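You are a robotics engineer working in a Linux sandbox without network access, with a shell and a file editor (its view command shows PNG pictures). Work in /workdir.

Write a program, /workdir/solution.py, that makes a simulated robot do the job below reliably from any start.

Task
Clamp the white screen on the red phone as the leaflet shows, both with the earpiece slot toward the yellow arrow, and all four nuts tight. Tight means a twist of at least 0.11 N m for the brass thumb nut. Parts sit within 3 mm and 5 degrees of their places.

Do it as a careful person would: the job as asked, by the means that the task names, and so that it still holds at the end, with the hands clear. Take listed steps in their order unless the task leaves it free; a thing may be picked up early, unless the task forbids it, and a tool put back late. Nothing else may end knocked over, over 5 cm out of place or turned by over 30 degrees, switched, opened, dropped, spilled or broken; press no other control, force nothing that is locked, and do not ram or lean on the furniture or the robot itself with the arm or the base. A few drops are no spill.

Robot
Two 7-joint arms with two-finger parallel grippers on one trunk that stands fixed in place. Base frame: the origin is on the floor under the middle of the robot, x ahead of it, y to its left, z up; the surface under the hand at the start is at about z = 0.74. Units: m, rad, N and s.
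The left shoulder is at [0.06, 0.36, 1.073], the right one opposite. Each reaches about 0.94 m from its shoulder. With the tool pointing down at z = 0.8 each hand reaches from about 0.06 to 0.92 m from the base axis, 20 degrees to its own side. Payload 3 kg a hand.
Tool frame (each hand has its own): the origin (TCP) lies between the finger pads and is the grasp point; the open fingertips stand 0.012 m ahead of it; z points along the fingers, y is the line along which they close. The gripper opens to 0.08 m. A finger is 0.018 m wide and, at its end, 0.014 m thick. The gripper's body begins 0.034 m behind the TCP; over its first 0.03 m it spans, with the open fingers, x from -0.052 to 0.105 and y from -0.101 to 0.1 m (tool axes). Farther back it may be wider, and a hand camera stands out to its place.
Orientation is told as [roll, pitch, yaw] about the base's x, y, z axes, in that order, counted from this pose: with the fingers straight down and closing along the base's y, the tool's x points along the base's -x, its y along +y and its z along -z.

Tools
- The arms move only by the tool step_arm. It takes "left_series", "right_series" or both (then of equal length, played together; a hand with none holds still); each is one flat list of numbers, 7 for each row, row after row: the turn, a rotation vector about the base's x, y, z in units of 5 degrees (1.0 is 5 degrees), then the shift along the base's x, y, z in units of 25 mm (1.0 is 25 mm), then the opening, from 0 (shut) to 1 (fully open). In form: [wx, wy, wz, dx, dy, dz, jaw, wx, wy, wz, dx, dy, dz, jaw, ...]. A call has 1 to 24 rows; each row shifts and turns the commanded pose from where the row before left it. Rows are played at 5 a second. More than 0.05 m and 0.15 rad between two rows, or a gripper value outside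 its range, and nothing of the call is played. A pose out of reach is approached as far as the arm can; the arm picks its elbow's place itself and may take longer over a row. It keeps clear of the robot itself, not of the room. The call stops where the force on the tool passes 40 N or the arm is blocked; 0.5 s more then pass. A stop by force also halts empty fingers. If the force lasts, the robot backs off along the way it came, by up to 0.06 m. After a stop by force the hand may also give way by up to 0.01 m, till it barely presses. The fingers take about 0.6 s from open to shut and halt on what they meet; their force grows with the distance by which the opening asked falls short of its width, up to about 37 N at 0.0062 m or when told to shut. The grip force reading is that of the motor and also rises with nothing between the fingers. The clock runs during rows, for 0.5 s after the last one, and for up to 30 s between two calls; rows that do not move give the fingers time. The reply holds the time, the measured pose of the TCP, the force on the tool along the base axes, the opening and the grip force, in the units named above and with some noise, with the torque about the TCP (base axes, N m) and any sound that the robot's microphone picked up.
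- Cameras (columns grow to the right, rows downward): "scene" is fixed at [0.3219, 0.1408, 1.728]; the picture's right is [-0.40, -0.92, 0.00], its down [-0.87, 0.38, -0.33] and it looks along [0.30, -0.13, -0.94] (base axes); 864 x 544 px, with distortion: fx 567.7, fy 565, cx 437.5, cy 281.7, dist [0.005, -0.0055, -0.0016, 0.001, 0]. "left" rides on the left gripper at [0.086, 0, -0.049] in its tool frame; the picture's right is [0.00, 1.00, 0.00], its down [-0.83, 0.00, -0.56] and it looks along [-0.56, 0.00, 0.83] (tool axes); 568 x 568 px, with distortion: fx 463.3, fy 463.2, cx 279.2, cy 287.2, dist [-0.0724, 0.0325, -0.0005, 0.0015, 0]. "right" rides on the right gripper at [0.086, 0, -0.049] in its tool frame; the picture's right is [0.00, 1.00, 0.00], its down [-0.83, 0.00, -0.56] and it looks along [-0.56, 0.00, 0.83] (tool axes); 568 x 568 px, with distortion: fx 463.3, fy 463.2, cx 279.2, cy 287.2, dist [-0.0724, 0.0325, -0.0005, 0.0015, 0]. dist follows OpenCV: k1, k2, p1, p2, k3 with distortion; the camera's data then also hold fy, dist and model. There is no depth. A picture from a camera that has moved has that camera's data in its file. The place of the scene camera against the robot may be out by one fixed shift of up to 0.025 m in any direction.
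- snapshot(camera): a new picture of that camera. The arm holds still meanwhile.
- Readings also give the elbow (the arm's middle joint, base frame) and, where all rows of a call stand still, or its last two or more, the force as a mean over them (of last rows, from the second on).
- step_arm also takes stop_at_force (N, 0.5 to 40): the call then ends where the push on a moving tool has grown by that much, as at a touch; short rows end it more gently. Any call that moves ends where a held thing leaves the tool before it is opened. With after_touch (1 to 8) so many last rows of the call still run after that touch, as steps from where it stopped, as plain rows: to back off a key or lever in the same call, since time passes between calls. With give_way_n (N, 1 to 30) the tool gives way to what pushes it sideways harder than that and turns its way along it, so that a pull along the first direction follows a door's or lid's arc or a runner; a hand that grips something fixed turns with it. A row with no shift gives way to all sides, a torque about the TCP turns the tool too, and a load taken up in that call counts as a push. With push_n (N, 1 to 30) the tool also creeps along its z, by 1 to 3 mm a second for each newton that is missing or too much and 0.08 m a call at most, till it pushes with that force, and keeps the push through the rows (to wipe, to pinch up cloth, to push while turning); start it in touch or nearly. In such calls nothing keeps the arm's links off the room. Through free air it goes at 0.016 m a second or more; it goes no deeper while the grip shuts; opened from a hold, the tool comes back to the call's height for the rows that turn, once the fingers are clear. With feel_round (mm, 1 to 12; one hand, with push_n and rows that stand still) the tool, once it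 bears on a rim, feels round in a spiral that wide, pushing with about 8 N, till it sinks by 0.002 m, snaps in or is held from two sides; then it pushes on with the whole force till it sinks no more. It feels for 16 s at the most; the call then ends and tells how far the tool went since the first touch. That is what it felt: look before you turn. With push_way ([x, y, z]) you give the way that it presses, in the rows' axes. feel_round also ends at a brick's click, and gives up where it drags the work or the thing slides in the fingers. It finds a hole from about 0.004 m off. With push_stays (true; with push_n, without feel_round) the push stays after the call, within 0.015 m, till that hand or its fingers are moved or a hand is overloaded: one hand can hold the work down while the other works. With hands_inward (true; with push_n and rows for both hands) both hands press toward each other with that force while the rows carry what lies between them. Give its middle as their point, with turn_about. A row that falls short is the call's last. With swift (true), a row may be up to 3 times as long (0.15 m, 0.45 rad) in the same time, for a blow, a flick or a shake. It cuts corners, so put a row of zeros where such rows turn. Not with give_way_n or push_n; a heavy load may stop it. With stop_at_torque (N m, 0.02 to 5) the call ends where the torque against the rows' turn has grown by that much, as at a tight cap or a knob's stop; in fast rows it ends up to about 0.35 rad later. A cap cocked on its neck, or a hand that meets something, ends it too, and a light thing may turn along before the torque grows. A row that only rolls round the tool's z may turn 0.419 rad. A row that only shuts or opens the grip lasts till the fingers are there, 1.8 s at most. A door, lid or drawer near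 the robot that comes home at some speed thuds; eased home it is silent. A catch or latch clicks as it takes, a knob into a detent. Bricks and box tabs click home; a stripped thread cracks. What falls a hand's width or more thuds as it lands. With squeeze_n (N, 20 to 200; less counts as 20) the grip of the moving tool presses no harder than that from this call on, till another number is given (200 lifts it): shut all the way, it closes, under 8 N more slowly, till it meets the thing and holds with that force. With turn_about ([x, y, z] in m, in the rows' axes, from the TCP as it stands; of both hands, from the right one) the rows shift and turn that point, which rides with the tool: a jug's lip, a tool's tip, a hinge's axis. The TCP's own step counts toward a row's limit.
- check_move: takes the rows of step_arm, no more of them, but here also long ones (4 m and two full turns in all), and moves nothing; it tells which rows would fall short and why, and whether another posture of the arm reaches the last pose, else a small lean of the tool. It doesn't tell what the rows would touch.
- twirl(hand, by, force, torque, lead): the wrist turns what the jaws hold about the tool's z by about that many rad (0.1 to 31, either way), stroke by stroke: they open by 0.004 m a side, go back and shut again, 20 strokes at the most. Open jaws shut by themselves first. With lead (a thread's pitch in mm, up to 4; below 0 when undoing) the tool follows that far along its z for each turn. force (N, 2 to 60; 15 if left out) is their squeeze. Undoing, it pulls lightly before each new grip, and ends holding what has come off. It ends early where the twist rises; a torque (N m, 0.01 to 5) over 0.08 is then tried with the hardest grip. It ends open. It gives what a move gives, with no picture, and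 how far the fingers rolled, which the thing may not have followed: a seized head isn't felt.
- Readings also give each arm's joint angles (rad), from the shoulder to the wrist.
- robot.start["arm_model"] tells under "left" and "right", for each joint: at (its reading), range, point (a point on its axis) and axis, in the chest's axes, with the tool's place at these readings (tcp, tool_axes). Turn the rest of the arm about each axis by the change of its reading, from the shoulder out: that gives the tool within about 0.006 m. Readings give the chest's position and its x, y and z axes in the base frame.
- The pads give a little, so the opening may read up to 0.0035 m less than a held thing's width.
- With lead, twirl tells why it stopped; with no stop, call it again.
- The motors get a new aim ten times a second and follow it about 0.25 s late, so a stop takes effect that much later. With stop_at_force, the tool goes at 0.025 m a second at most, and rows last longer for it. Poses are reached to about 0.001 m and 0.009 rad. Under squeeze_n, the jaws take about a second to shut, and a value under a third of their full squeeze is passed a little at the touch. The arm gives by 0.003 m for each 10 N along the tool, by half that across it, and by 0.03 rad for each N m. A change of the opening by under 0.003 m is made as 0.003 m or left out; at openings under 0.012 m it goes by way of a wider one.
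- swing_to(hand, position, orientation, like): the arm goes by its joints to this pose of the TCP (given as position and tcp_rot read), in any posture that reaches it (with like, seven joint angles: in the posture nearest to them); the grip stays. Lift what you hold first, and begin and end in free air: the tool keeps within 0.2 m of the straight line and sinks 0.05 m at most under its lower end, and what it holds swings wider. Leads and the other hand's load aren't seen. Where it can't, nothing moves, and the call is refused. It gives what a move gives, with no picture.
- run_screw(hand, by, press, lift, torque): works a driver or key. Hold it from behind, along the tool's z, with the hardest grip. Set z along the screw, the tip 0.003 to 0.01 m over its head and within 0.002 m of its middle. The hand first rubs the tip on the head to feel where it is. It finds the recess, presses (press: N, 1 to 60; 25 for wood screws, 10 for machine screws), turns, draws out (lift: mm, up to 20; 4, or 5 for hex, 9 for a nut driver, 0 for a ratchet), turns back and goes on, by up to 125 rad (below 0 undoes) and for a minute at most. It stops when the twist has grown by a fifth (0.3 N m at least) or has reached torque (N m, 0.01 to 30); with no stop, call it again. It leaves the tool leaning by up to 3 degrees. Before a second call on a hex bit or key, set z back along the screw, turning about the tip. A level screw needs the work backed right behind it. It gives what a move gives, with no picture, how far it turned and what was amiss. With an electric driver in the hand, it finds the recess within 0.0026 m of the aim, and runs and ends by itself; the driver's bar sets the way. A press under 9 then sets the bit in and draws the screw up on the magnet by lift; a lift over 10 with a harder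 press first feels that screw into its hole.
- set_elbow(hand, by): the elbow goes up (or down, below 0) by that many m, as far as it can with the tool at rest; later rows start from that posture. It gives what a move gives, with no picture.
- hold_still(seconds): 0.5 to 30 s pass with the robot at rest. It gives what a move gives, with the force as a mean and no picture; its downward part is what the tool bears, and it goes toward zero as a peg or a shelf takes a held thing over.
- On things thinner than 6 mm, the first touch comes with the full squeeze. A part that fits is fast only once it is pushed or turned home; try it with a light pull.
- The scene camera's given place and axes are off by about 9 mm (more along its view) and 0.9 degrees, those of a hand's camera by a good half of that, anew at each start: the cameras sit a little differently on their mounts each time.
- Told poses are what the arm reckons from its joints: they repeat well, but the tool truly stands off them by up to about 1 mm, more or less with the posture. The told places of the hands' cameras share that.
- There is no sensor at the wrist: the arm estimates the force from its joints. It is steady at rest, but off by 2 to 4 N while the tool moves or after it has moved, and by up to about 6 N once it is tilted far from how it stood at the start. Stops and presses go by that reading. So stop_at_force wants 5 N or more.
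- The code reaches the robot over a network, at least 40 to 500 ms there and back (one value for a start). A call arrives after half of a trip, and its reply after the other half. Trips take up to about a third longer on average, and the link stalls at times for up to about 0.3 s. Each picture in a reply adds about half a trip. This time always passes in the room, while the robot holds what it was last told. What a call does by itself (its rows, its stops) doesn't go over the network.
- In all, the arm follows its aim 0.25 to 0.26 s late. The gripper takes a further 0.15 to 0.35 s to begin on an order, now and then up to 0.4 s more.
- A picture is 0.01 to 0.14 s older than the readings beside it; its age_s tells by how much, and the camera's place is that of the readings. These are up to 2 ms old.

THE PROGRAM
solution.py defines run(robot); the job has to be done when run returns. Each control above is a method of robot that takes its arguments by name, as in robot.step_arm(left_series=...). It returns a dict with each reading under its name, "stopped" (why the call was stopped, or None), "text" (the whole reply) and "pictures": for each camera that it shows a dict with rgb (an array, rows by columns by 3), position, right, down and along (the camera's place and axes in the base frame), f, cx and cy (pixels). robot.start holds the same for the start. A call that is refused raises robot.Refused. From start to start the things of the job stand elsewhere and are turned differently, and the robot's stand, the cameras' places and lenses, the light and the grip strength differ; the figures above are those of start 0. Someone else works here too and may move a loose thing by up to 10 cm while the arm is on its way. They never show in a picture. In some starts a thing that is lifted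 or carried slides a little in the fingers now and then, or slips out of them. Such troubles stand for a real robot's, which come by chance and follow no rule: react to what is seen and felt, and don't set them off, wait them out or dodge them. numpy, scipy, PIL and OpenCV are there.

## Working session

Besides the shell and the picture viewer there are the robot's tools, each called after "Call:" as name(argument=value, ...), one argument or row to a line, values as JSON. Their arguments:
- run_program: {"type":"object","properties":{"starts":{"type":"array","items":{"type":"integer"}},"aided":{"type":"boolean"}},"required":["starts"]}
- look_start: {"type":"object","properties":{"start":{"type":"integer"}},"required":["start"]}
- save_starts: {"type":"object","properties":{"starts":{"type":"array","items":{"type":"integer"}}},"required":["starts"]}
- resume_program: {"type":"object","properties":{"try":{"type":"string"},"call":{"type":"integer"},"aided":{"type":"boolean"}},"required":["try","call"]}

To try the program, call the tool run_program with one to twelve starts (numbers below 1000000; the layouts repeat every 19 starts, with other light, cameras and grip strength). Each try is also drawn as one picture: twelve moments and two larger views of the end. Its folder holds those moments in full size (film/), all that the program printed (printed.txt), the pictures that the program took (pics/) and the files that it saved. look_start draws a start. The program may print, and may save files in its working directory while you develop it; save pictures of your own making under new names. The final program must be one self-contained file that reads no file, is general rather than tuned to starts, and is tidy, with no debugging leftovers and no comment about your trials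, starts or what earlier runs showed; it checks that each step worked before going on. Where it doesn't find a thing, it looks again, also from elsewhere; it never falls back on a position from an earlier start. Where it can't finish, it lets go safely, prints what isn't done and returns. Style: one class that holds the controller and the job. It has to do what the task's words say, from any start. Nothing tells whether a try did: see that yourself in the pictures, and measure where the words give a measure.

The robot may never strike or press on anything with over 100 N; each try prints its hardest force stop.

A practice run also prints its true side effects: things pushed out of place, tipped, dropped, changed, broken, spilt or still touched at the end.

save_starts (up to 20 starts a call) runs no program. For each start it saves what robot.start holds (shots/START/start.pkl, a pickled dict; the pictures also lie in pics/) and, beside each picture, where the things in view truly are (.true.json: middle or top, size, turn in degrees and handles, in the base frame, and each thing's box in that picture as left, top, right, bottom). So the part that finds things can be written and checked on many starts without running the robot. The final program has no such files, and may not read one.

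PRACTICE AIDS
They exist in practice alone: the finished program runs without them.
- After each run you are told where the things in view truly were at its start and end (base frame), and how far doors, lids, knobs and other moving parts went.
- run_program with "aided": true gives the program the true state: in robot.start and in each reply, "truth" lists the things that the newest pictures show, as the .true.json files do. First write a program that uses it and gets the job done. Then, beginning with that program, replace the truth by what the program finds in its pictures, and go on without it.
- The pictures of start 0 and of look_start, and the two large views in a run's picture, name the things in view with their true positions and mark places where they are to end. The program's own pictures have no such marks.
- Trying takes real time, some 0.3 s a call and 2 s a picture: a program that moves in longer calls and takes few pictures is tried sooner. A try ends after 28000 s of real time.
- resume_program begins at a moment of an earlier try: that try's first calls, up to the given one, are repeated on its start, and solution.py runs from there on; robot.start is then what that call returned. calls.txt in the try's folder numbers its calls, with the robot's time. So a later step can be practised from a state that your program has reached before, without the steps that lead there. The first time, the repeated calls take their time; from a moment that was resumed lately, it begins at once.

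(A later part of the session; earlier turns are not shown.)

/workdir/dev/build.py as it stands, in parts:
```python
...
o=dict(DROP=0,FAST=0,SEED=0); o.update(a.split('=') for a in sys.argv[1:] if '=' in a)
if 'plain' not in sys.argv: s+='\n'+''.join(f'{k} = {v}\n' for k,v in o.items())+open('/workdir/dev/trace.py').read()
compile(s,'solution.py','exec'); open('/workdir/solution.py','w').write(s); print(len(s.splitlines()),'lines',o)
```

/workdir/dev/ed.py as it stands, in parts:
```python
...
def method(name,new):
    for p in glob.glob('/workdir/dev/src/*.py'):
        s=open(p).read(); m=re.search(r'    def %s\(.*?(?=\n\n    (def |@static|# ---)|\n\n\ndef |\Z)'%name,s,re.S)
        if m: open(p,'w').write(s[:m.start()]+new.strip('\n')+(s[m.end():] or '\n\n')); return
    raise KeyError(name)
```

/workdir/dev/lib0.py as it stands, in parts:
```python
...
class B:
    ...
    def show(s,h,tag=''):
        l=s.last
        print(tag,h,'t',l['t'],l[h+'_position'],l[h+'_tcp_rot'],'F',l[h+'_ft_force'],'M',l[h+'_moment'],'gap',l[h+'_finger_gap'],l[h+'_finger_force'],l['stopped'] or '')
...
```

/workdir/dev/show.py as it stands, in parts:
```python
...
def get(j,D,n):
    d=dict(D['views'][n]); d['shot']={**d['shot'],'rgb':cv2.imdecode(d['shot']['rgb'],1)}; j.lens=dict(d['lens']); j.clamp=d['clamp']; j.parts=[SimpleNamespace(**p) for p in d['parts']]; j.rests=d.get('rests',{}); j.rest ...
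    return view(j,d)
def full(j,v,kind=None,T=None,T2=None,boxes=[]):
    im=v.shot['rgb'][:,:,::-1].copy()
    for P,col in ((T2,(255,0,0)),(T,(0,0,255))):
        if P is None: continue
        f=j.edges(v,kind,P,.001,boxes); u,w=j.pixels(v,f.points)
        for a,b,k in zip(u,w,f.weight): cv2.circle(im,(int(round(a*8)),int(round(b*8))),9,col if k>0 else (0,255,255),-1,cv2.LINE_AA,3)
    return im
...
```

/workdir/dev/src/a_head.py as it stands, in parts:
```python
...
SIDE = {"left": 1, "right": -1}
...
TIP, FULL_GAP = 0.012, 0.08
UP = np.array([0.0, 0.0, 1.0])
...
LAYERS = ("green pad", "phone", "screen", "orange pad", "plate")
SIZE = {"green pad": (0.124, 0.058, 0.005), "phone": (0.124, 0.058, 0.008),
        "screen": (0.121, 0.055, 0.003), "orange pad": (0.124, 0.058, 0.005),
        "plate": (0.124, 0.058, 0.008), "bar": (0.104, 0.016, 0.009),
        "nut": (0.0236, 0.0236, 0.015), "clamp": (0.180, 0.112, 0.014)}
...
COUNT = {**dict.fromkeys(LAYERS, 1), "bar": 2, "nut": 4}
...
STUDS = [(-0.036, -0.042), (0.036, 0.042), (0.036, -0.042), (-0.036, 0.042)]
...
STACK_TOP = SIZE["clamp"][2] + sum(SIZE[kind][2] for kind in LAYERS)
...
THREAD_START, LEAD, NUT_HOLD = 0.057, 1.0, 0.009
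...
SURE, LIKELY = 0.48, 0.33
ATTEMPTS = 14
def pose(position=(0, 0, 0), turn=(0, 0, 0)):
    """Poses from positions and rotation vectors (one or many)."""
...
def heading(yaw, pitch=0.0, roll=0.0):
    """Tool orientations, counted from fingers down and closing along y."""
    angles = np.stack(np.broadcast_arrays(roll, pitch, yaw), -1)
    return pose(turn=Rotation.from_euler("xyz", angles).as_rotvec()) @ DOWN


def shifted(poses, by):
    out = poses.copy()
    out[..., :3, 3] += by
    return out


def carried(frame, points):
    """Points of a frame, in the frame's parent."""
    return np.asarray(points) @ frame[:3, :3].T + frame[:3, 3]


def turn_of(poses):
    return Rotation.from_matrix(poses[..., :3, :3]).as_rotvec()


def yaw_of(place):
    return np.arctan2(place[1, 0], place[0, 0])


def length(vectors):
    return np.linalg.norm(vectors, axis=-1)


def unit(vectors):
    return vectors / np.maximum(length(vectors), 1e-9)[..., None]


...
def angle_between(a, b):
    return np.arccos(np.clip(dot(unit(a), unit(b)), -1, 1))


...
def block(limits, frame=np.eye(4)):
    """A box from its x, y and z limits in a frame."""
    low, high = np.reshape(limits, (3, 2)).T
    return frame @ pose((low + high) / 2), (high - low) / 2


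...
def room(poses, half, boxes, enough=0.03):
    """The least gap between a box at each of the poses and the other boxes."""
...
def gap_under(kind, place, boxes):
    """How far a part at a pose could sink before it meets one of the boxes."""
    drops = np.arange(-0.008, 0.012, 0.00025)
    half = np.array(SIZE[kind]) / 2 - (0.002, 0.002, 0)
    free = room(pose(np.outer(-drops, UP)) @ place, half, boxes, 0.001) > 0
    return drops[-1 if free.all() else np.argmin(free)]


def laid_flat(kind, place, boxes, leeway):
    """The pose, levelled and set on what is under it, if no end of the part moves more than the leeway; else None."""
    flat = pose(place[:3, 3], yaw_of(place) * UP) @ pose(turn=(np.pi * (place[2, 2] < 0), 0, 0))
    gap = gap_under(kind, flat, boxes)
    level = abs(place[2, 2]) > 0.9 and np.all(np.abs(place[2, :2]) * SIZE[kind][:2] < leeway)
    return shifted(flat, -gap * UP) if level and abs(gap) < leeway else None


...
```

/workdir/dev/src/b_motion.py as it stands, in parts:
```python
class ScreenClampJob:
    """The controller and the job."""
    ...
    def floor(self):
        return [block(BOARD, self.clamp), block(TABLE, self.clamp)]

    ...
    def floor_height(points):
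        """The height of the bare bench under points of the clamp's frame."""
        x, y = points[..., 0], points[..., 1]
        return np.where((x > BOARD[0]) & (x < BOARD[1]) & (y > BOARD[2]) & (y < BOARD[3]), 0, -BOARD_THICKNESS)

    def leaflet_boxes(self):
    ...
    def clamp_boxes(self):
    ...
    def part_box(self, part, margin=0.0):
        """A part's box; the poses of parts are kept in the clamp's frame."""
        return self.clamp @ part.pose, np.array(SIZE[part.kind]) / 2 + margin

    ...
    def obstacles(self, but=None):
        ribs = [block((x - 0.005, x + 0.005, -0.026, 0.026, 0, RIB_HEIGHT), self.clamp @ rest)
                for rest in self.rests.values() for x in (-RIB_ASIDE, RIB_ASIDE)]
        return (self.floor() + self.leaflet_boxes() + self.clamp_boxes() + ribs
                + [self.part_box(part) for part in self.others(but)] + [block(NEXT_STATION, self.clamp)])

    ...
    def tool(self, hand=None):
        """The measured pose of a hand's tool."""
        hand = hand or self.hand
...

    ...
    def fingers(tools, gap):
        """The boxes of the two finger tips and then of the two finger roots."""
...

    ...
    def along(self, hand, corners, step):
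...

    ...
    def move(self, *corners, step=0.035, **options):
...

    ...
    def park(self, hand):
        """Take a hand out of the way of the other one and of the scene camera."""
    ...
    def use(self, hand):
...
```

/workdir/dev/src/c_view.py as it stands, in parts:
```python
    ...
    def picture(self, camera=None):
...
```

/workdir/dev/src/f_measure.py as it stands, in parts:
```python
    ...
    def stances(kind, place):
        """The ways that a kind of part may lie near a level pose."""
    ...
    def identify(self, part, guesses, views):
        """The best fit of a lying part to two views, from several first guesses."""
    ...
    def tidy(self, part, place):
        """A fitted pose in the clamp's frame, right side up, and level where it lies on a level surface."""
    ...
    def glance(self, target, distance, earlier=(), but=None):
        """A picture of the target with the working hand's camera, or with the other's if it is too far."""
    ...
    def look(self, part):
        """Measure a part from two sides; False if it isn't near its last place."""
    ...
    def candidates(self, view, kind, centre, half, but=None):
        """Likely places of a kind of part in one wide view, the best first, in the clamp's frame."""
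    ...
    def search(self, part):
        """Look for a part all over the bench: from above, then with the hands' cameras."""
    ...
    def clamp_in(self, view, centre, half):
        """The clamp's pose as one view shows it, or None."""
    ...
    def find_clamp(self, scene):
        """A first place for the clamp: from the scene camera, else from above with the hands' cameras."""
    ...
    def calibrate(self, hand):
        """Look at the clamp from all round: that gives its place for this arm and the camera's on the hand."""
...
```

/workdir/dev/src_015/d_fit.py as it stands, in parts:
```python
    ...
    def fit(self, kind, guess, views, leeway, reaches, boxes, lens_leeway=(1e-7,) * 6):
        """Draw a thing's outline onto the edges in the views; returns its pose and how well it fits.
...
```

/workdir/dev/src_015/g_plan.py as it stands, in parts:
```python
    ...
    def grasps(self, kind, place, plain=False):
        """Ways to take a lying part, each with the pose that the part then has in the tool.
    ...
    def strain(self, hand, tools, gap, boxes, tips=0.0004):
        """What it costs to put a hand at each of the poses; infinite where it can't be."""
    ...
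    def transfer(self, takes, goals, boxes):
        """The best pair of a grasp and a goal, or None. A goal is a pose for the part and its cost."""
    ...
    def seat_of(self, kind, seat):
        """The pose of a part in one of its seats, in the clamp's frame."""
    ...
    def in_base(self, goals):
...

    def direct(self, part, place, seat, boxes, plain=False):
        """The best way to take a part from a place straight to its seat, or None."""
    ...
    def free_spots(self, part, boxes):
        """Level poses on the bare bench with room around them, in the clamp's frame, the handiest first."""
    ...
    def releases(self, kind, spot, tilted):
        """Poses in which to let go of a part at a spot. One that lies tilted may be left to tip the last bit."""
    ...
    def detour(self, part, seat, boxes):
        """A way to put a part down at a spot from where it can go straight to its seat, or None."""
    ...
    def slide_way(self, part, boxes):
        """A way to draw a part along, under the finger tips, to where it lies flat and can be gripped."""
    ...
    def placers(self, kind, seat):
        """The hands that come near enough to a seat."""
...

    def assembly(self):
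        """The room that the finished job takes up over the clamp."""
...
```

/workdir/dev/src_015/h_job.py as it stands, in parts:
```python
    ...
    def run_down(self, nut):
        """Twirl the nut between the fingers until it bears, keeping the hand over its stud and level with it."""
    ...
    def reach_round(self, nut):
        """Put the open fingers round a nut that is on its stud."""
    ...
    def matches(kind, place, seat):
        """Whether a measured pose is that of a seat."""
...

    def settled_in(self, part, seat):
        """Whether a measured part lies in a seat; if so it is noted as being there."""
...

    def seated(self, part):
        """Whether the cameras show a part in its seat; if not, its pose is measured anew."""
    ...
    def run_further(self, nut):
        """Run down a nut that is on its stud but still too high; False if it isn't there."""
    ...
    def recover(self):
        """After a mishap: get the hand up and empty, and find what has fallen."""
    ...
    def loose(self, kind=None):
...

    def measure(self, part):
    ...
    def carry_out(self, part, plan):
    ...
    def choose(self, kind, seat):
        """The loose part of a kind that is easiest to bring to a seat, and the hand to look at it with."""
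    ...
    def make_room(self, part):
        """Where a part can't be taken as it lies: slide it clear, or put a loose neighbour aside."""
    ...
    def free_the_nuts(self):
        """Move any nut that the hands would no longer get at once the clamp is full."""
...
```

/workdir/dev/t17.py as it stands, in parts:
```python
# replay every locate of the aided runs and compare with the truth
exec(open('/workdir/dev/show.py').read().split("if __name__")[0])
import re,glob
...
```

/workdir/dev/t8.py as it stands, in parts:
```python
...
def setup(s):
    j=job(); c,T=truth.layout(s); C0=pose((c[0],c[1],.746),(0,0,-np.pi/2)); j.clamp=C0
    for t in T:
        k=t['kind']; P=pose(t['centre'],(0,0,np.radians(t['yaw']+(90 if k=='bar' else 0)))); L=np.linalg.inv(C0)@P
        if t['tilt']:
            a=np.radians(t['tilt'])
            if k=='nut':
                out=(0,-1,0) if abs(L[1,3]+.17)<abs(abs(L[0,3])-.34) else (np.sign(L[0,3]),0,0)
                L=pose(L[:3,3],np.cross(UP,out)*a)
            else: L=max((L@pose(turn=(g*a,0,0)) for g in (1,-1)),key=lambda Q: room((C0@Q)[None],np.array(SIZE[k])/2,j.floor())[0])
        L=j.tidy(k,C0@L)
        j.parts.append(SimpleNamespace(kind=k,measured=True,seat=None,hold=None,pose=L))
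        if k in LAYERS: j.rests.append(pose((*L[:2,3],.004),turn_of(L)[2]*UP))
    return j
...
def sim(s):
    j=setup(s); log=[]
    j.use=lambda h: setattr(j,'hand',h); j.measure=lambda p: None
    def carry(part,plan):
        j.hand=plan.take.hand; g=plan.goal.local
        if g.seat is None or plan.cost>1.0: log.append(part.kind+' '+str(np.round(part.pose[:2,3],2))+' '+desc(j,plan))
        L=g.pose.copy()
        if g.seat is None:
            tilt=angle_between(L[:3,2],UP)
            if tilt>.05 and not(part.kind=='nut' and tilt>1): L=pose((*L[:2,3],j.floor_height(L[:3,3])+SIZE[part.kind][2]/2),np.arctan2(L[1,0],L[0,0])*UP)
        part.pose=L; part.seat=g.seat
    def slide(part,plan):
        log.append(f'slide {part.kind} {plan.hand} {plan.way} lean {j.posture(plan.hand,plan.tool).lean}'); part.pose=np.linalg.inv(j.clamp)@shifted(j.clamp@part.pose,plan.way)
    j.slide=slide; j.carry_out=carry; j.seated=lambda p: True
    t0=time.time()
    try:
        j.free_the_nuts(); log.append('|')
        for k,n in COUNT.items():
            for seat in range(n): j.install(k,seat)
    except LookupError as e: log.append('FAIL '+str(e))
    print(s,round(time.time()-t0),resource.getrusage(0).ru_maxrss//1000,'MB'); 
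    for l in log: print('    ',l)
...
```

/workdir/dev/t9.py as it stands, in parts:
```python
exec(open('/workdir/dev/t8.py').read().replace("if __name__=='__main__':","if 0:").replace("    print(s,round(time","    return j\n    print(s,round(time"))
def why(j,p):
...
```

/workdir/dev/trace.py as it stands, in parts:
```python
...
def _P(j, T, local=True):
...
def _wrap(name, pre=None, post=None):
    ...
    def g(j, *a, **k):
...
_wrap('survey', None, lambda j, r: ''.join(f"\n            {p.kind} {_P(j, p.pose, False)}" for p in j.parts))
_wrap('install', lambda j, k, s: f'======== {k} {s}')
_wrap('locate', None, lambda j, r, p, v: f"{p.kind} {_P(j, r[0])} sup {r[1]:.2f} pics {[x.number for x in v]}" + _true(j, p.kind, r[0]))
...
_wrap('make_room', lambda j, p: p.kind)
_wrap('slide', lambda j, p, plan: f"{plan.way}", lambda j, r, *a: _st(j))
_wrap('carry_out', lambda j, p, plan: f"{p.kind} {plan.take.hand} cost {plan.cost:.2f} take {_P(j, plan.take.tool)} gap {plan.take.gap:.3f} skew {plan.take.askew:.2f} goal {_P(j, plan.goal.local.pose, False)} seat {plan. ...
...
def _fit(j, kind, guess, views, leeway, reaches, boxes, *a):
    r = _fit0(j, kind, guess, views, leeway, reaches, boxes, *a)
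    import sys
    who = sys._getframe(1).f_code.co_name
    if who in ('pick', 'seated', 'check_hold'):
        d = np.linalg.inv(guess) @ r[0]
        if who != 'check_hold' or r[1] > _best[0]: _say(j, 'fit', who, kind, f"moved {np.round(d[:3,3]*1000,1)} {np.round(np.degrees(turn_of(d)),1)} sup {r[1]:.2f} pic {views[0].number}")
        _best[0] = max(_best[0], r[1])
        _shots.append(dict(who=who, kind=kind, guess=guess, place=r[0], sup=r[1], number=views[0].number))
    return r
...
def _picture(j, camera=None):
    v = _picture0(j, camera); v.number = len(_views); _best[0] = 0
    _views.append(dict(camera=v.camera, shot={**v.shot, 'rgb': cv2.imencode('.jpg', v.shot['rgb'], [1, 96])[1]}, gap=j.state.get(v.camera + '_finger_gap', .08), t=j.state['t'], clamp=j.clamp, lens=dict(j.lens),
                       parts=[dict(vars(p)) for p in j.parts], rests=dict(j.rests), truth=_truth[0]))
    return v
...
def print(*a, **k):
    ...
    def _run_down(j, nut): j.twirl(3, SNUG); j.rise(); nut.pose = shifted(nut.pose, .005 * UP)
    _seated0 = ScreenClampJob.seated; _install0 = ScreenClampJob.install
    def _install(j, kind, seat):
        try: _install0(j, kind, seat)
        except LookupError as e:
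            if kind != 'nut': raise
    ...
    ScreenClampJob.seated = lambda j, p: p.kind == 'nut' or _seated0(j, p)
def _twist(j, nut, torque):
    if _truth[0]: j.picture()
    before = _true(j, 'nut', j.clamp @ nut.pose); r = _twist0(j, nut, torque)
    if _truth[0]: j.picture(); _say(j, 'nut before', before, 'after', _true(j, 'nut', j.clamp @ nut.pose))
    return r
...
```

```bash
cd /workdir; python3 - <<'E'
import sys; sys.path.insert(0,'/workdir/dev'); from ed import sub, method
# ---- the clamp may be nudged on the bench
sub('''        self.clamp_for = {}
''','''        self.clamp_for = {}
        self.nudge = np.eye(4)
''')
sub('''        return [block(limit, self.clamp) for limit in limits]''','''        return [block(limit, self.clamp @ self.nudge) for limit in limits]''')
sub('''        return (self.floor() + self.leaflet_boxes() + self.clamp_boxes() + ribs
''','''        snags = [(self.clamp @ place, half) for place, half in but.snags] if but else []
        return (self.floor() + self.leaflet_boxes() + self.clamp_boxes() + ribs + snags
''')
method('seat_of','''    def seat_of(self, kind, seat):
        """The pose of a part in one of its seats, in the clamp's frame."""
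        half = SIZE[kind][2] / 2
        if kind == "nut":
            return self.nudge @ pose((*STUDS[seat], STACK_TOP + SIZE["bar"][2] + half - 0.002))
        if kind == "bar":
            return self.nudge @ pose((STUDS[seat][0], 0, STACK_TOP + half), np.pi / 2 * UP)
        under = SIZE["clamp"][2] + sum(SIZE[layer][2] for layer in LAYERS[:LAYERS.index(kind)])
        return self.nudge @ pose((under + half) * UP, self.arrow)
''')
method('survey','''    def follow_clamp(self):
        """See whether the clamp has been nudged on the bench; if so, its seats and what is in them go along."""
        views = []
        for _ in range(2):
            views += filter(None, [self.glance(carried(self.clamp @ self.nudge, 0.02 * UP), 0.25, views)])
        if len(views) < 2:
            return
        before = self.clamp @ self.nudge
        place, support = self.fit("clamp", before, views, (1e-5, 1e-5, 0.1, 0.01, 0.01, 1e-6),
                                  (0.01, 0.006, 0.004, 0.003, 0.002, 0.001, 0.001),
                                  [self.part_box(part) for part in self.others(None)])
        moved = np.linalg.inv(before) @ place
        if support > SURE and length(moved[:2, 3]) + 0.06 * abs(yaw_of(moved)) > 0.001:
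            change = self.nudge @ moved @ np.linalg.inv(self.nudge)
            self.nudge = change @ self.nudge
            for part in self.parts:
                if part.seat is not None:
                    part.pose = change @ part.pose

    def survey(self):
        """Find the clamp, correct all three cameras on it, and take stock of the parts."""
        for hand in SIDE:
            self.park(hand)
        scene = self.picture("scene")
        self.find_clamp(scene)
        for hand in sorted(SIDE, key=lambda hand: -SIDE[hand] * self.clamp[1, 3]):
            self.calibrate(hand)
        place = self.clamp_in(scene, carried(self.clamp, (0, 0, SIZE["clamp"][2])), (0.16, 0.16))
        if place is not None:
            eye = self.eye(scene)
            self.lens["scene"] = np.linalg.inv(eye) @ self.clamp @ np.linalg.inv(place) @ eye
        self.take_stock(scene)

    def note_rest(self, layer):
        """Each layer starts out on two ribs, which stay behind."""
        self.rests[layer.kind] = pose((*layer.pose[:2, 3], 0), yaw_of(layer.pose) * UP)

    def take_stock(self, scene):
        """Note where the parts lie. The layers get a close look, since from afar a glare can make them look alike."""
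        for kind in ("green pad", "orange pad", "phone", "screen", "plate", "bar", "nut"):
            places = self.candidates(scene, kind, carried(self.clamp, (0, -0.05, 0)), (0.29, 0.42))
            for place in (places + [None] * COUNT[kind])[:COUNT[kind]]:
                self.parts.append(SimpleNamespace(kind=kind, pose=place, hold=None, measured=False, seat=None, snags=[]))
        layers = [part for part in self.parts if part.kind in LAYERS and part.pose is not None]
        for layer in sorted(layers, key=lambda layer: SIDE[self.hand] * layer.pose[0, 3]):
            self.note_rest(layer)
            self.use("left" if (self.clamp @ layer.pose)[1, 3] > 0 else "right")
            if not self.look(layer):
                layer.pose = None
                del self.rests[layer.kind]
        for part in self.parts:
            if part.pose is None:
                self.search(part)
            if part.kind in LAYERS:
                self.note_rest(part)
''')
sub('''        flat = laid_flat(part.kind, place, self.obstacles(part), 0.0028)
        return np.linalg.inv(self.clamp) @ (place if flat is None else flat)
''','''        flat = laid_flat(part.kind, place, self.obstacles(part), 0.0028)
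        place = np.linalg.inv(self.clamp) @ (place if flat is None else flat)
        return pose(turn=-yaw_of(place) * UP, position=place[:3, 3]) @ pose(turn=turn_of(place)) \\
            if part.kind == "nut" and flat is not None else place
''')
method('tidy','''    def tidy(self, part, place):
        """A fitted pose in the clamp's frame, right side up, and level where it lies on a level surface."""
        if part.kind == "nut":
            axis = place[:3, 2]
            yaw = yaw_of(self.clamp) if abs(axis[2]) > 0.993 else np.arctan2(axis[1], axis[0])
            tilt = np.pi * (axis[2] < 0) if abs(axis[2]) > 0.993 else angle_between(axis, UP)
            place = pose(place[:3, 3], yaw * UP) @ pose(turn=(0, tilt, 0))
        elif place[2, 2] < 0:
            place = place @ pose(turn=(np.pi, 0, 0))
        flat = laid_flat(part.kind, place, self.obstacles(part), 0.0028)
        return np.linalg.inv(self.clamp) @ (place if flat is None else flat)
''')
sub('''            if best[1] > SURE:
                break
        return best
''','''            if best[1] > SURE:
                break
        if kind == "nut" and best[1] > LIKELY:
            best = max(best, self.identify(part, self.stances(kind, pose(best[0][:3, 3])), views), key=lambda fit: fit[1])
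        return best
''')
# ---- grasps: a nut on its side may be taken by its faces
sub('''        if kind == "nut":
            across = unit(closing - np.outer(closing @ place[:3, 2], place[:3, 2]))
''','''        width = np.full(len(tools), width)
        if kind == "nut":
            facing = closing @ place[:3, 2]
            by_faces = np.abs(facing) > 0.9
            across = np.where(by_faces[:, None], place[:3, 2], unit(closing - np.outer(facing, place[:3, 2])))
            width[by_faces] = size[2]
''')
sub('''askew=askew[good], width=width,
                               shoved''','''askew=askew[good],
                               width=width[good], shoved''')
sub('''width=grasps.width, askew''','''width=grasps.width[i], askew''')
sub('''        cost += self.strain(hand, tools, takes[0].width + 0.008, boxes, -0.001)''','''        cost += self.strain(hand, tools, np.repeat([take.width + 0.008 for take in takes], len(goals)), boxes, -0.001)''')
sub('''    def releases(self, kind, spot, tilted):
        """Poses in which to let go of a part at a spot. One that lies tilted may be left to tip the last bit."""
        if kind == "nut":
            turns = [(way * np.pi / 6, (0, tilt, 0)) for way in range(12)
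                     for tilt in (0, 0.2, 0.4, 0.55, 1.6, 1.85, 2.1) if tilt == 0 or tilt < tilted - 0.3]
''','''    def releases(self, kind, spot, tilted, righting=True):
        """Poses in which to let go of a part at a spot. One that lies tilted may be left to tip the last bit."""
        if kind == "nut":
            tilts = [tilt for tilt in (0, 0.2, 0.4, 0.55, 1.6, 1.85, 2.1) if tilt == 0 or tilt < tilted - 0.3]
            turns = [(way * np.pi / 6, (0, tilt, 0)) for way in range(12) for tilt in (tilts if righting else [tilted])]
''')
method('detour','''    def detour(self, part, seat, boxes):
        """A way to put a part down at a spot from where it can go straight to its seat, or None.

        A nut that has fallen over is put down nearer to upright, or else as it lies but with room around it.
        """
        place = self.clamp @ part.pose
        tilted = angle_between(place[:3, 2], UP)
        takes = [self.takes(hand, part, place, boxes)[:80] for hand in SIDE]
        if not any(takes):
            return None
        later, spots = boxes + self.assembly(), self.free_spots(part, boxes)[:400]
        for righting in (True, False)[:1 + (part.kind == "nut" and tilted > 0.3)]:
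            failures = 0
            for spot in spots:
                if length(spot[:2, 3] - part.pose[:2, 3]) < 0.03 and (tilted < 0.3 or not righting):
                    continue
                if not righting and room((self.clamp @ spot)[None], np.array(SIZE["nut"]) / 2, later[2:], 0.08)[0] < 0.06:
                    continue
                if not any(self.takes(hand, part, self.clamp @ spot, later, True) for hand in self.placers(part.kind, seat)):
                    continue
                goals = self.in_base(self.releases(part.kind, spot, tilted, righting))
                plans = [self.transfer(some, goals, boxes) for some in takes]
                if any(plans) and self.direct(part, self.clamp @ spot, seat, boxes, True):
                    return min(filter(None, plans), key=lambda plan: plan.cost)
                failures += 1
                if failures > 120:
                    break
        return None
''')
method('slide_way','''    def slide_way(self, part, boxes):
        """A way to draw a part along, under the finger tips, to where it can be gripped."""
        place, half = self.clamp @ part.pose, np.array(SIZE[part.kind]) / 2
        nut, offsets = part.kind == "nut", (0, -0.008, 0.008)
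        base = yaw_of(self.clamp if nut else place)
        yaw, slide, aside, pitch = np.array(list(product(
            np.arange(4) * np.pi / 2, offsets if nut else np.linspace(-0.6, 0.6, 5) * half[0],
            offsets[:1 if part.kind in LAYERS else 3], (0, -0.08, 0.08, -0.15, 0.15)))).T
        top = carried(place, self.outlines[part.kind][:, 0])[:, 2].max() - place[2, 3]
        tops = carried(pose(place[:3, 3], base * UP), np.stack([slide, aside, 0 * slide], 1))
        tops[:, 2] += top if nut else slide * place[2, 0] + np.abs(place[2, 1:3]) @ np.minimum(half[1:], 0.014)
        tools = shifted(heading(base + yaw, pitch), tops) @ pose(np.outer(0.007 * np.sign(pitch), (1, 0, 0)) - TIP * UP)
        body = half * (0.8, 0.8, 1) if nut else half
        jammed = min(room(place[None], body, boxes[2:])[0], 0.002) - 0.0015
        lying = place if nut and abs(place[2, 2]) < 0.4 else pose(place[:3, 3], base * UP)
        options = []
        for distance, turn in product((0.025, 0.04, 0.06, 0.09, 0.12, 0.16, 0.2), np.arange(8) * np.pi / 4):
            ways = np.outer(np.linspace(0, distance, int(distance / 0.005)), pose(turn=(base + turn) * UP)[:3, 0])
            track = pose(ways) @ place
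            if room(track, body, boxes[2:]).min() < jammed or room(track, body, boxes[:2]).min() < -0.005:
                continue
            end = shifted(lying, ways[-1])
            end = shifted(end, -gap_under(part.kind, end, boxes, 0.06) * UP)
            if end[2, 3] > place[2, 3] + 0.002 or self.on_clamp(end) and end[2, 3] < place[2, 3] - 0.01:
                continue
            ease = min((take.cost for hand in SIDE for take in self.takes(hand, part, end, boxes)[:1]), default=np.inf)
            for hand in SIDE if ease < 2.5 else ():
                cost = np.max([self.strain(hand, shifted(tools, way), 0.004, boxes, -0.001)
                               for way in (*ways[::3], ways[-1])], 0)
                follows = np.isfinite(self.strain(hand, shifted(tools, end[:3, 3] - place[:3, 3]), 0.004, boxes, -0.001))
                cost += (4 * np.abs(pitch) - 10 * slide * np.cos(turn) + 20 * np.abs(slide * np.sin(turn))
                         + 60 * np.hypot(aside, slide * nut) + 10 * distance + 0.5 * abs(np.sin(turn)) * (not nut)
                         + 0.5 * ease + 0.5 * ~follows + 0.3 * (hand != self.hand))
                best = np.argmin(cost)
                if np.isfinite(cost[best]):
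                    options.append(SimpleNamespace(hand=hand, tool=tools[best], way=ways[-1], follows=follows[best],
                                                   cost=cost[best]))
            if len(options) > 6:
                break
        return min(options, key=lambda option: option.cost, default=None)

    def on_clamp(self, place):
        """Whether the middle of a thing lies over the clamp."""
        return np.all(np.abs(carried(np.linalg.inv(self.clamp @ self.nudge), place[:3, 3])[:2]) < np.array(SIZE["clamp"][:2]) / 2)
''')
sub('''def gap_under(kind, place, boxes):
    """How far a part at a pose could sink before it meets one of the boxes."""
    drops = np.arange(-0.008, 0.012, 0.00025)
''','''def gap_under(kind, place, boxes, most=0.012):
    """How far a part at a pose could sink before it meets one of the boxes."""
    drops = np.arange(-0.008, most, 0.00025)
''')
sub('''        self.move(shifted(start, plan.way), step=0.006, push_n=6)
''','''        if plan.follows:
            self.move(shifted(start, plan.way), step=0.006, push_n=6)
        else:
            self.move(shifted(start, -0.002 * UP), shifted(start, plan.way - 0.002 * UP), step=0.004)
''')
sub('''        """Press lightly on a part and draw it along the bench."""''','''        """Press lightly on a part and draw it along; where it will drop, the hand follows it down if there is room."""''')
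sub('''        part.measured = False
        start = self.aim[self.hand]''','''        part.measured, part.snags = False, []
        start = self.aim[self.hand]''')
sub('''        if height > 0.003:
            raise RuntimeError(f"the fingers met something beside the {kind}")
''','''        if height > 0.003:
            tips = self.fingers(np.linalg.inv(self.clamp) @ self.tool() @ pose(0.008 * UP), take.gap)[:2]
            part.snags = part.snags + [(place, half * (0.7, 0.5, 0.6)) for place, half in tips]
            raise RuntimeError(f"the fingers met something beside the {kind}")
''')
sub('''        self.held, part.hold, part.seat = part, hold, None
''','''        self.held, part.hold, part.seat, part.snags = part, hold, None, []
''')
sub('''        cost = (length(spots[:, :2, 3] - part.pose[:2, 3]) + length(spots[:, :2, 3]) - 4 * clear
                + 0.03 * (yaw % (np.pi / 2) > 0.1))''','''        cost = (length(spots[:, :2, 3] - part.pose[:2, 3]) + length(spots[:, :2, 3]) - 4 * clear
                + 0.03 * (yaw % (np.pi / 2) > 0.1))''')
# ---- the job
method('settled_in','''    def settled_in(self, part, seat):
        """Whether a measured part lies in a seat; if so it is noted as being there."""
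        for goal in self.goals(part.kind, seat):
            if self.matches(part.kind, part.pose, goal.pose):
                part.pose, part.seat = goal.pose, seat
                return True
        return False

    def on_stud(self, nut, seat):
        """Whether a measured nut sits on the thread of a stud, however far down."""
        off = nut.pose[:3, 3] - self.seat_of("nut", seat)[:3, 3]
        return (nut.measured and length(off[:2]) < 0.0035 and nut.pose[2, 2] > 0.95
                and 0 < nut.pose[2, 3] - STACK_TOP < THREAD_START + 0.0105 - STACK_TOP)
''')
method('seated','''    def seated(self, part):
        """Whether the cameras show a part in its seat; if not, its pose is measured anew."""
        seat = self.clamp @ part.pose
        boxes = self.leaflet_boxes() + self.clamp_boxes()
        place, support = self.fit(part.kind, seat, [self.picture()], (0.005, 0.005, 0.02, 0.001, 0.001, 0.001),
                                  (0.002, 0.001, 0.001), boxes)
        if support > SURE and self.matches(part.kind, place, seat):
            return True
        self.follow_clamp()
        part.measured = False
        return self.look(part) and self.settled_in(part, part.seat)
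''')
method('run_further','''    def run_further(self, nut, seat):
        """Run down a nut that is on a stud but still too high; False if it isn't there."""
        for _ in range(3):
            if not self.on_stud(nut, seat):
                return False
            self.reach_round(nut, seat)
            nut.pose, nut.seat = self.seat_of("nut", seat), seat
            self.run_down(nut)
            if self.seated(nut):
                return True
            nut.seat = None
        raise LookupError("a nut does not run down its stud")
''')
sub('''    def reach_round(self, nut):''','''    def reach_round(self, nut, seat):''')
sub('''self.in_base(self.goals("nut", nut.seat))''','''self.in_base(self.goals("nut", seat))''')
sub('''            self.reach_round(nut)
            reached''','''            self.reach_round(nut, nut.seat)
            reached''')
sub('''            cost -= 200 * np.all(np.abs(part.pose[:2, 3]) < np.array(SIZE["clamp"][:2]) / 2)
''','''            cost -= 200 * self.on_clamp(place)
''')
method('make_room','''    def make_room(self, part):
        """Where a part can't be taken as it lies: slide it clear, or put aside a loose neighbour that is in the way."""
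        plan = self.slide_way(part, self.obstacles(part))
        if plan:
            return self.slide(part, plan)
        place = self.clamp @ part.pose
        others = [other for other in self.others(part) if other.seat is None]
        for other in sorted(others, key=lambda other: length(other.pose[:2, 3] - part.pose[:2, 3]))[:3]:
            boxes = self.obstacles(part, other)
            if any(self.takes(hand, part, place, boxes) for hand in SIDE) or self.slide_way(part, boxes):
                self.measure(other)
                plan = self.detour(other, 0, self.obstacles(other) + [self.part_box(part, 0.03)])
                if plan:
                    return self.carry_out(other, plan)
        part.measured, part.snags = False, []
        raise RuntimeError(f"the hands can't get at the {part.kind}")
''')
sub('''    def others(self, but):
        return [part for part in self.parts if part is not but and part is not self.held and part.pose is not None]
''','''    def others(self, *but):
        return [part for part in self.parts
                if part.pose is not None and not any(part is other for other in (self.held, *but))]
''')
sub('''    def obstacles(self, but=None):''','''    def obstacles(self, but=None, nor=None):
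        """The boxes that a hand must keep off while it deals with a part; the two of the floor come first."""''')
sub('''for part in self.others(but)] + [block(NEXT''','''for part in self.others(but, nor)] + [block(NEXT''')
sub('''self.others(None)''','''self.others()''')
method('install','''    def free_seats(self, kind):
        taken = [part.seat for part in self.parts if part.kind == kind]
        return [seat for seat in range(COUNT[kind]) if seat not in taken]

    def advance(self, kind):
        """Bring one part of a kind nearer to a seat: into it if that can be done, else to a better place."""
        seats = self.free_seats(kind)
        part, hand = self.choose(kind, seats[0])
        if hand:
            self.use(hand)
        self.measure(part)
        if any(self.run_further(part, seat) if kind == "nut" else self.settled_in(part, seat) for seat in seats):
            return
        plan = self.plan(part, seats[0])
        if plan is None:
            return self.make_room(part)
        self.carry_out(part, plan)
        if part.seat is not None and not self.seated(part):
            part.seat = None
            print(f"the {kind} is not in its seat")

    def install(self, kind):
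        """Fill the seats of a kind of part."""
        attempts = 0
        while self.free_seats(kind):
            attempts += 1
            if attempts > ATTEMPTS + 4 * COUNT[kind]:
                raise LookupError(f"a {kind} could not be fitted")
            try:
                self.advance(kind)
            except RuntimeError as mishap:
                print(mishap)
                self.recover()
''')
sub('''                    self.measure(self.dropped)
                    self.dropped = None
                return
''','''                    self.measure(self.dropped)
                    self.dropped = None
                return self.follow_clamp() if touched else None
''')
sub('''        """After a mishap: get the hand up and empty, and find what has fallen."""
''','''        """After a mishap: get the hand up and empty, find what has fallen, and see whether the clamp has moved."""
        touched = self.hand and length(self.tool()[:2, 3] - self.clamp[:2, 3]) < 0.2
''')
method('free_the_nuts','''    def free_the_nuts(self):
        """Move any nut that the hands would no longer get at once the clamp is full."""
        for nut in self.loose("nut"):
            for _ in range(ATTEMPTS):
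                later, place = self.obstacles(nut) + self.assembly(), self.clamp @ nut.pose
                takes = [take for hand in SIDE for take in self.takes(hand, nut, place, later)]
                if takes and min(take.cost for take in takes) < 2.0 and not self.on_clamp(place):
                    break
                try:
                    self.measure(nut)
                    plan = self.detour(nut, 0, self.obstacles(nut))
                    if plan:
                        self.carry_out(nut, plan)
                    elif self.on_clamp(self.clamp @ nut.pose):
                        self.make_room(nut)
                    else:
                        break
                except RuntimeError as mishap:
                    print(mishap)
                    self.recover()
''')
sub('''        steps += [(f"fitting the {kind}" + f" no. {seat + 1}" * (count > 1), partial(self.install, kind, seat))
                  for kind, count in COUNT.items() for seat in range(count)]
''','''        steps += [(f"fitting the {kind}" + "s" * (count > 1), partial(self.install, kind)) for kind, count in COUNT.items()]
''')
sub('''        for nut in 2 * sorted((part for part in self.parts if part.kind == "nut"), key=lambda nut: nut.seat):
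''','''        self.follow_clamp()
        for nut in 2 * sorted((part for part in self.parts if part.kind == "nut"), key=lambda nut: nut.seat):
''')
E
python3 - <<'E'
s=open('/workdir/dev/show.py').read()
s=s.replace("SimpleNamespace(**p) for","SimpleNamespace(**{'snags':[],**p}) for").replace("j.clamp=d['clamp'];","j.clamp=d['clamp']; j.nudge=d.get('nudge',np.eye(4));")
open('/workdir/dev/show.py','w').write(s)
s=open('/workdir/dev/t8.py').read()
s=s.replace("L=j.tidy(k,C0@L)\n        j.parts.append(SimpleNamespace(kind=k,measured=True,seat=None,hold=None,pose=L))\n        if k in LAYERS: j.rests.append(pose((*L[:2,3],.004),turn_of(L)[2]*UP))",
"p=SimpleNamespace(kind=k,measured=True,seat=None,hold=None,pose=L,snags=[]); j.parts.append(p)\n        if k in LAYERS: j.note_rest(p)\n        p.pose=j.tidy(p,C0@L)")
s=s.replace("""        for k,n in COUNT.items():
            for seat in range(n): j.install(k,seat)""","        for k in COUNT: j.install(k)").replace("j.seated=lambda p: True","j.seated=lambda p: True; j.recover=lambda: None")
open('/workdir/dev/t8.py','w').write(s)
s=open('/workdir/dev/trace.py').read()
s=s.replace("_wrap('install', lambda j, k, s: f'======== {k} {s}')","_wrap('advance', lambda j, k: f'======== {k} {j.free_seats(k)}')\n_wrap('follow_clamp', None, lambda j, r: _P(j, j.nudge, False))\n_wrap('run_further', None, lambda j, r, n, s: f'{r} {s}') if 0 else None")
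s=s.replace("rests=dict(j.rests),","rests=dict(j.rests), nudge=j.nudge,")
s=s.replace("""    if who in ('pick', 'seated', 'check_hold'):""","""    if who in ('pick', 'seated', 'check_hold', 'follow_clamp'):""")
a=s.index("    _seated0 = ScreenClampJob.seated; _install0"); b=s.index("def _twist(")
s=s[:a]+"""    _seated0 = ScreenClampJob.seated
    ScreenClampJob.run_down = _run_down; ScreenClampJob.tighten = lambda j: None
    ScreenClampJob.seated = lambda j, p: p.kind == 'nut' or _seated0(j, p)
"""+s[b:]
s=s.replace('''_wrap('slide', lambda j, p, plan: f"{plan.way}"''','''_wrap('slide', lambda j, p, plan: f"{np.round(plan.way @ j.clamp[:3,:3]*1000)} follows {plan.follows} tool {_P(j, plan.tool)}"''')
open('/workdir/dev/trace.py','w').write(s)
E
export OMP_NUM_THREADS=1 OPENBLAS_NUM_THREADS=1; tail -5 dev/t8.py; (python3 dev/t8.py 0 1 2 3 4 > /tmp/a.txt 2>&1 &  python3 dev/t8.py 5 13 14 18 8 > /tmp/b.txt 2>&1; wait); cat /tmp/a.txt /tmp/b.txt
```

```text
    except LookupError as e: log.append('FAIL '+str(e))
    print(s,round(time.time()-t0),resource.getrusage(0).ru_maxrss//1000,'MB'); 
    for l in log: print('    ',l)
if __name__=='__main__':
    for s in map(int,sys.argv[1:]): sim(s)
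0 25 184 MB
     |
     green pad [-0.2  -0.01] l c1.1 lean0 sl0 sk0 gap72
     plate [-0.2   0.09] l c0.7 lean10 sl42 sk0 gap72 ->[-0.07 -0.23] t0
1 28 208 MB
     nut [0.04 0.09] l c3.0 lean14 sl0 sk0 gap80 ->[-0.02 -0.11] t0
     |
     green pad [-0.2  -0.01] l c1.2 lean0 sl0 sk0 gap72
     plate [-0.2   0.09] l c1.3 lean10 sl42 sk2 gap73 ->[-0.07 -0.23] t0
     bar [0.33 0.05] r c0.3 lean0 sl18 sk0 gap30 ->[ 0.13 -0.09] t0
     bar [0.23 0.1 ] r c4.0 lean19 sl46 sk17 gap80 ->[ 0.13 -0.09] t0
     nut [ 0.15 -0.19] l c2.2 lean14 sl8 sk0 gap38 ->[ 0.1  -0.13] t32
2 18 245 MB
     |
     green pad [-0.2  -0.01] l c1.1 lean0 sl0 sk0 gap72
     plate [-0.2   0.09] l c0.8 lean10 sl42 sk0 gap72 ->[-0.12 -0.23] t0
     nut [-0.04  0.1 ] l c1.2 lean0 sl0 sk0 gap80
     nut [ 0.01 -0.18] l c-0.1 lean5 sl6 sk0 gap38 ->[ 0.   -0.11] t0
3 26 245 MB
     nut [-0.    0.08] l c0.6 lean0 sl0 sk0 gap38 ->[ 0.03 -0.11] t0
     nut [0.05 0.08] l c1.0 lean0 sl0 sk0 gap80 ->[ 0.1  -0.11] t0
     |
     green pad [-0.2  -0.01] l c1.2 lean0 sl0 sk0 gap72
     plate [-0.2   0.09] l c0.8 lean10 sl42 sk0 gap72 ->[-0.07 -0.23] t0
     nut [ 0.22 -0.18] r c-0.1 lean5 sl6 sk0 gap38 ->[ 0.1  -0.11] t0
4 38 245 MB
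     |
     green pad [-0.2  -0.01] l c1.1 lean0 sl0 sk0 gap72
     plate [-0.2   0.09] l c0.7 lean10 sl42 sk0 gap72 ->[-0.07 -0.23] t0
     slide bar right [-0.0249 -0.1174  0.    ] lean [ 0. -0.  0.]
     nut [-0.04  0.1 ] l c1.1 lean0 sl0 sk0 gap80
     nut [ 0.12 -0.18] l c-0.2 lean5 sl6 sk0 gap38 ->[ 0.08 -0.11] t0
5 25 159 MB
     |
     green pad [-0.2  -0.01] l c1.1 lean0 sl0 sk0 gap72
     plate [-0.2   0.09] l c0.7 lean10 sl42 sk0 gap72 ->[-0.12 -0.23] t0
     bar [0.28 0.18] r c6.5 lean19 sl0 sk45 gap78 ->[0.18 0.07] t0
13 27 179 MB
     |
     green pad [-0.2  -0.01] l c1.1 lean0 sl0 sk0 gap72
     plate [-0.2   0.09] l c0.7 lean10 sl42 sk0 gap72 ->[ 0.03 -0.23] t0
     bar [ 0.28 -0.18] r c5.7 lean0 sl0 sk0 gap23 ->[ 0.25 -0.21] t72
14 26 179 MB
     |
     green pad [-0.2  -0.01] l c1.1 lean0 sl0 sk0 gap72
     plate [-0.2   0.09] l c0.8 lean10 sl42 sk0 gap72 ->[-0.1  -0.23] t0
     nut [0.05 0.11] r c2.0 lean10 sl0 sk0 gap80 ->[0.15 0.07] t0
18 18 179 MB
     |
     green pad [-0.2  -0.01] l c1.2 lean0 sl0 sk0 gap72
     orange pad [ 0.2  -0.01] l c3.0 lean19 sl15 sk2 gap73
     plate [-0.21  0.09] l c1.3 lean10 sl42 sk2 gap73 ->[-0.12 -0.23] t0
     bar [0.3 0.1] r c1.2 lean10 sl46 sk0 gap30
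     bar [0.16 0.09] r c3.0 lean19 sl46 sk0 gap76
8 22 223 MB
     |
     green pad [-0.21 -0.01] l c1.1 lean0 sl0 sk0 gap72
     plate [-0.2   0.09] l c0.7 lean10 sl42 sk0 gap72 ->[-0.1  -0.23] t0
     bar [0.09 0.1 ] r c6.8 lean10 sl34 sk54 gap66 ->[0.18 0.05] t0
     nut [-0.06  0.1 ] l c1.2 lean0 sl0 sk0 gap80
```

```bash
cd /workdir; cat > dev/t18.py <<'E'
# coverage of the planner for dropped nuts and bars
exec(open('/workdir/dev/t8.py').read().split("def sim(")[0])
def low_set(j,kind,L,boxes):
    P=j.clamp@L
    if kind=='nut':
        pts=carried(L,j.outlines['nut'][:,0]); c=L[:2,3]
        top=.043 if abs(c[0])<.062 and abs(c[1])<.029 else .014 if abs(c[0])<.09 and abs(c[1])<.056 else float(j.floor_height(L[:3,3]))
        L=shifted(L,(top-pts[:,2].min())*UP)
        pts=carried(j.clamp@L,j.outlines['nut'][:,0]); 
        return L if room(pose(pts),np.zeros(3)+1e-5,boxes).min()>-.0005 else None
    P=pose((*P[:2,3],j.clamp[2,3]+.06),turn_of(P)); P=shifted(P,-gap_under(kind,P,boxes,.07)*UP)
    if gap_under('nut',pose(P[:3,3]+(.0075-SIZE[kind][2]/2)*UP),boxes)>.005 : return None
    return np.linalg.inv(j.clamp)@P if room(shifted(P,.0005*UP)[None],np.array(SIZE[kind])/2,boxes)[0]>-.0003 and P[2,3]<j.clamp[2,3]+.06 else None
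def trial(s,kind,rng):
    j=setup(s); log=[]
    n=rng.integers(COUNT[kind]); k=0
    for p in j.parts:
        if p.kind in LAYERS: p.seat=0
    for kk in ('bar','nut'):
        for i,p in enumerate([p for p in j.parts if p.kind==kk]):
            if kk=='bar' and kind=='nut' or kk==kind and i<n: p.seat=i
    for p in j.parts:
        if p.seat is not None: p.pose=j.seat_of(p.kind,p.seat)
    part=j.loose(kind)[0]; j.parts=[p for p in j.parts if p is part or p.kind!=kind or p.seat is not None]; boxes=j.obstacles(part)
    while 1:
        xy=rng.uniform((-.15,-.12),(.15,.135)) if rng.random()<.6 else rng.uniform((-.09,-.056),(.09,.056))
        if kind=='nut':
            tilt=rng.choice([0,np.pi/2,np.pi]); L=pose((*xy,0),rng.uniform(0,6.3)*UP*(tilt==np.pi/2))@pose(turn=(0,tilt,0))
        else:
            tilt=rng.choice([0,0,0,np.pi/2]); L=pose((*xy,0),(np.pi/2+rng.normal()*.6)*UP)@pose(turn=(tilt,0,0))
        L=low_set(j,kind,L,boxes)
        if L is not None: break
    part.pose=L; head=f"{s} {kind} n{n} at {np.round(L[:3,3]*1000)} yaw{np.degrees(yaw_of(L) if kind=='bar' else np.arctan2(L[1,2],L[0,2])):.0f} tilt{np.degrees(tilt):.0f}"
    j.use=lambda h: setattr(j,'hand',h); j.measure=lambda p: None
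    def carry(part,plan):
        j.hand=plan.take.hand; g=plan.goal.local; L=g.pose.copy(); t=angle_between(L[:3,2],UP)
        log.append(('seat' if g.seat is not None else f'put{np.degrees(t):.0f}')+f'({plan.cost:.0f})')
        if g.seat is None:
            if part.kind=='nut' and t>1:
                L=pose(L[:3,3],np.arctan2(L[1,2],L[0,2])*UP)@pose(turn=(0,np.pi/2 if t<2.3 else np.pi,0)); L[2,3]=j.floor_height(L[:3,3])+(.0118 if t<2.3 else .0075)
            else: L=pose((*L[:2,3],j.floor_height(L[:3,3])+SIZE[part.kind][2]/2),yaw_of(L)*UP*(part.kind!='nut'))
        part.pose=L; part.seat=g.seat
    def slide(part,plan):
        log.append(f'slide{np.round(plan.way@j.clamp[:3,:2]*1000)}'+'f'*int(plan.follows)); P=shifted(j.clamp@part.pose,plan.way); P=shifted(P,-gap_under(part.kind,P,j.obstacles(part),.06)*UP); part.pose=np.linalg.inv(j.clamp)@P
    j.slide=slide; j.carry_out=carry; j.seated=lambda p: True
    t0=time.process_time()
    try:
        for _ in range(7):
            if part.seat is None: j.advance(kind)
        ok=part.seat is not None
    except RuntimeError as e: ok=False
    print('ok  ' if ok else 'FAIL',head,' '.join(log),f'{time.process_time()-t0:.0f}s',flush=True)
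if __name__=='__main__':
    rng=np.random.default_rng(int(sys.argv[2]))
    for i in range(int(sys.argv[3])): trial(int(rng.choice([0,2,2,3,8,5,1,18,0,6])),sys.argv[1],rng)
E
export OMP_NUM_THREADS=1 OPENBLAS_NUM_THREADS=1; (timeout 550 python3 dev/t18.py nut 1 45 > /tmp/a.txt 2>&1 &  timeout 550 python3 dev/t18.py bar 2 40 > /tmp/b.txt 2>&1; wait); cat /tmp/a.txt /tmp/b.txt
```

```text
ok   8 nut n2 at [-64.  50.  22.] yaw0 tilt0 seat(1) 3s
ok   0 bar n0 at [-133.  -50.    4.] yaw71 tilt0 seat(1) 5s
ok   3 bar n1 at [ 33. -12.  47.] yaw59 tilt0 seat(0) 5s
ok   3 bar n0 at [ 58. -93.   4.] yaw38 tilt0 seat(2) 4s
ok   6 bar n0 at [20. 37. 47.] yaw71 tilt0 seat(0) 4s
ok   8 bar n1 at [-85. -94.   4.] yaw129 tilt0 seat(1) 5s
ok   5 bar n1 at [119.  93.   4.] yaw124 tilt0 seat(1) 2s
ok   3 bar n1 at [131.  71.   4.] yaw106 tilt0 seat(1) 3s
ok   5 bar n0 at [-49.  21.  47.] yaw102 tilt0 seat(0) 4s
ok   0 bar n0 at [128.  80.  19.] yaw64 tilt0 seat(0) 3s
ok   0 bar n0 at [-70. -50.  18.] yaw129 tilt0 seat(2) 6s
ok   3 bar n0 at [-95.  -4.  18.] yaw102 tilt0 seat(2) 5s
ok   1 bar n1 at [142.  34.   4.] yaw70 tilt0 seat(2) 2s
ok   6 bar n0 at [-118. -119.    4.] yaw58 tilt0 seat(0) 3s
ok   6 bar n0 at [53.  6. 47.] yaw22 tilt0 seat(1) 4s
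ok   6 bar n0 at [-46.  -4.  47.] yaw25 tilt0 seat(1) 4s
ok   6 bar n0 at [  8. -12.  47.] yaw74 tilt0 seat(0) 5s
ok   0 bar n1 at [ 44. -64.  19.] yaw36 tilt0 seat(1) 6s
ok   6 bar n1 at [ -8. -25.  47.] yaw85 tilt0 seat(1) 5s
ok   8 bar n0 at [-63. -38.  47.] yaw47 tilt0 seat(0) 4s
ok   6 bar n1 at [ 61. -17.  47.] yaw67 tilt0 seat(0) 4s
ok   0 bar n0 at [134. -92.   4.] yaw43 tilt0 seat(1) 4s
ok   8 bar n1 at [-71.  -4.  49.] yaw100 tilt90 put72(6) seat(0) 13s
ok   2 bar n0 at [-66.  35.  47.] yaw105 tilt0 seat(1) 4s
ok   6 bar n1 at [48. 18. 47.] yaw56 tilt0 seat(0) 4s
ok   0 bar n1 at [ 91. -26.  18.] yaw114 tilt0 seat(1) 5s
ok   0 bar n0 at [-71.  41.  42.] yaw87 tilt0 seat(1) 4s
ok   0 bar n1 at [84. 39. 18.] yaw86 tilt0 seat(1) 5s
ok   1 bar n0 at [42. 14. 47.] yaw133 tilt0 seat(0) 3s
ok   0 bar n0 at [-47. -37.  47.] yaw75 tilt0 seat(1) 5s
ok   8 bar n0 at [  7. -37.  47.] yaw109 tilt0 seat(1) 5s
ok   18 bar n1 at [-143.   52.    4.] yaw42 tilt0 seat(1) 2s
ok   5 bar n1 at [59. 36. 47.] yaw-165 tilt0 seat(0) 3s
ok   8 bar n0 at [  43. -113.    4.] yaw74 tilt0 seat(0) 5s
ok   0 bar n1 at [105. -76.   4.] yaw68 tilt0 seat(1) 5s
ok   18 bar n1 at [-23. -34.  56.] yaw83 tilt0 seat(1) 3s
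ok   1 bar n1 at [-82.  18.  18.] yaw72 tilt0 slide[-13. -38.]f seat(1) 20s
ok   8 bar n0 at [ 6.  0. 47.] yaw142 tilt0 seat(0) 5s
ok   2 bar n1 at [78. 14. 18.] yaw99 tilt0 slide[  4. -25.]f seat(2) 24s
ok   6 bar n0 at [-148.   76.    4.] yaw94 tilt0 seat(1) 3s
ok   0 bar n1 at [97.  2. 18.] yaw76 tilt0 seat(2) 5s
```

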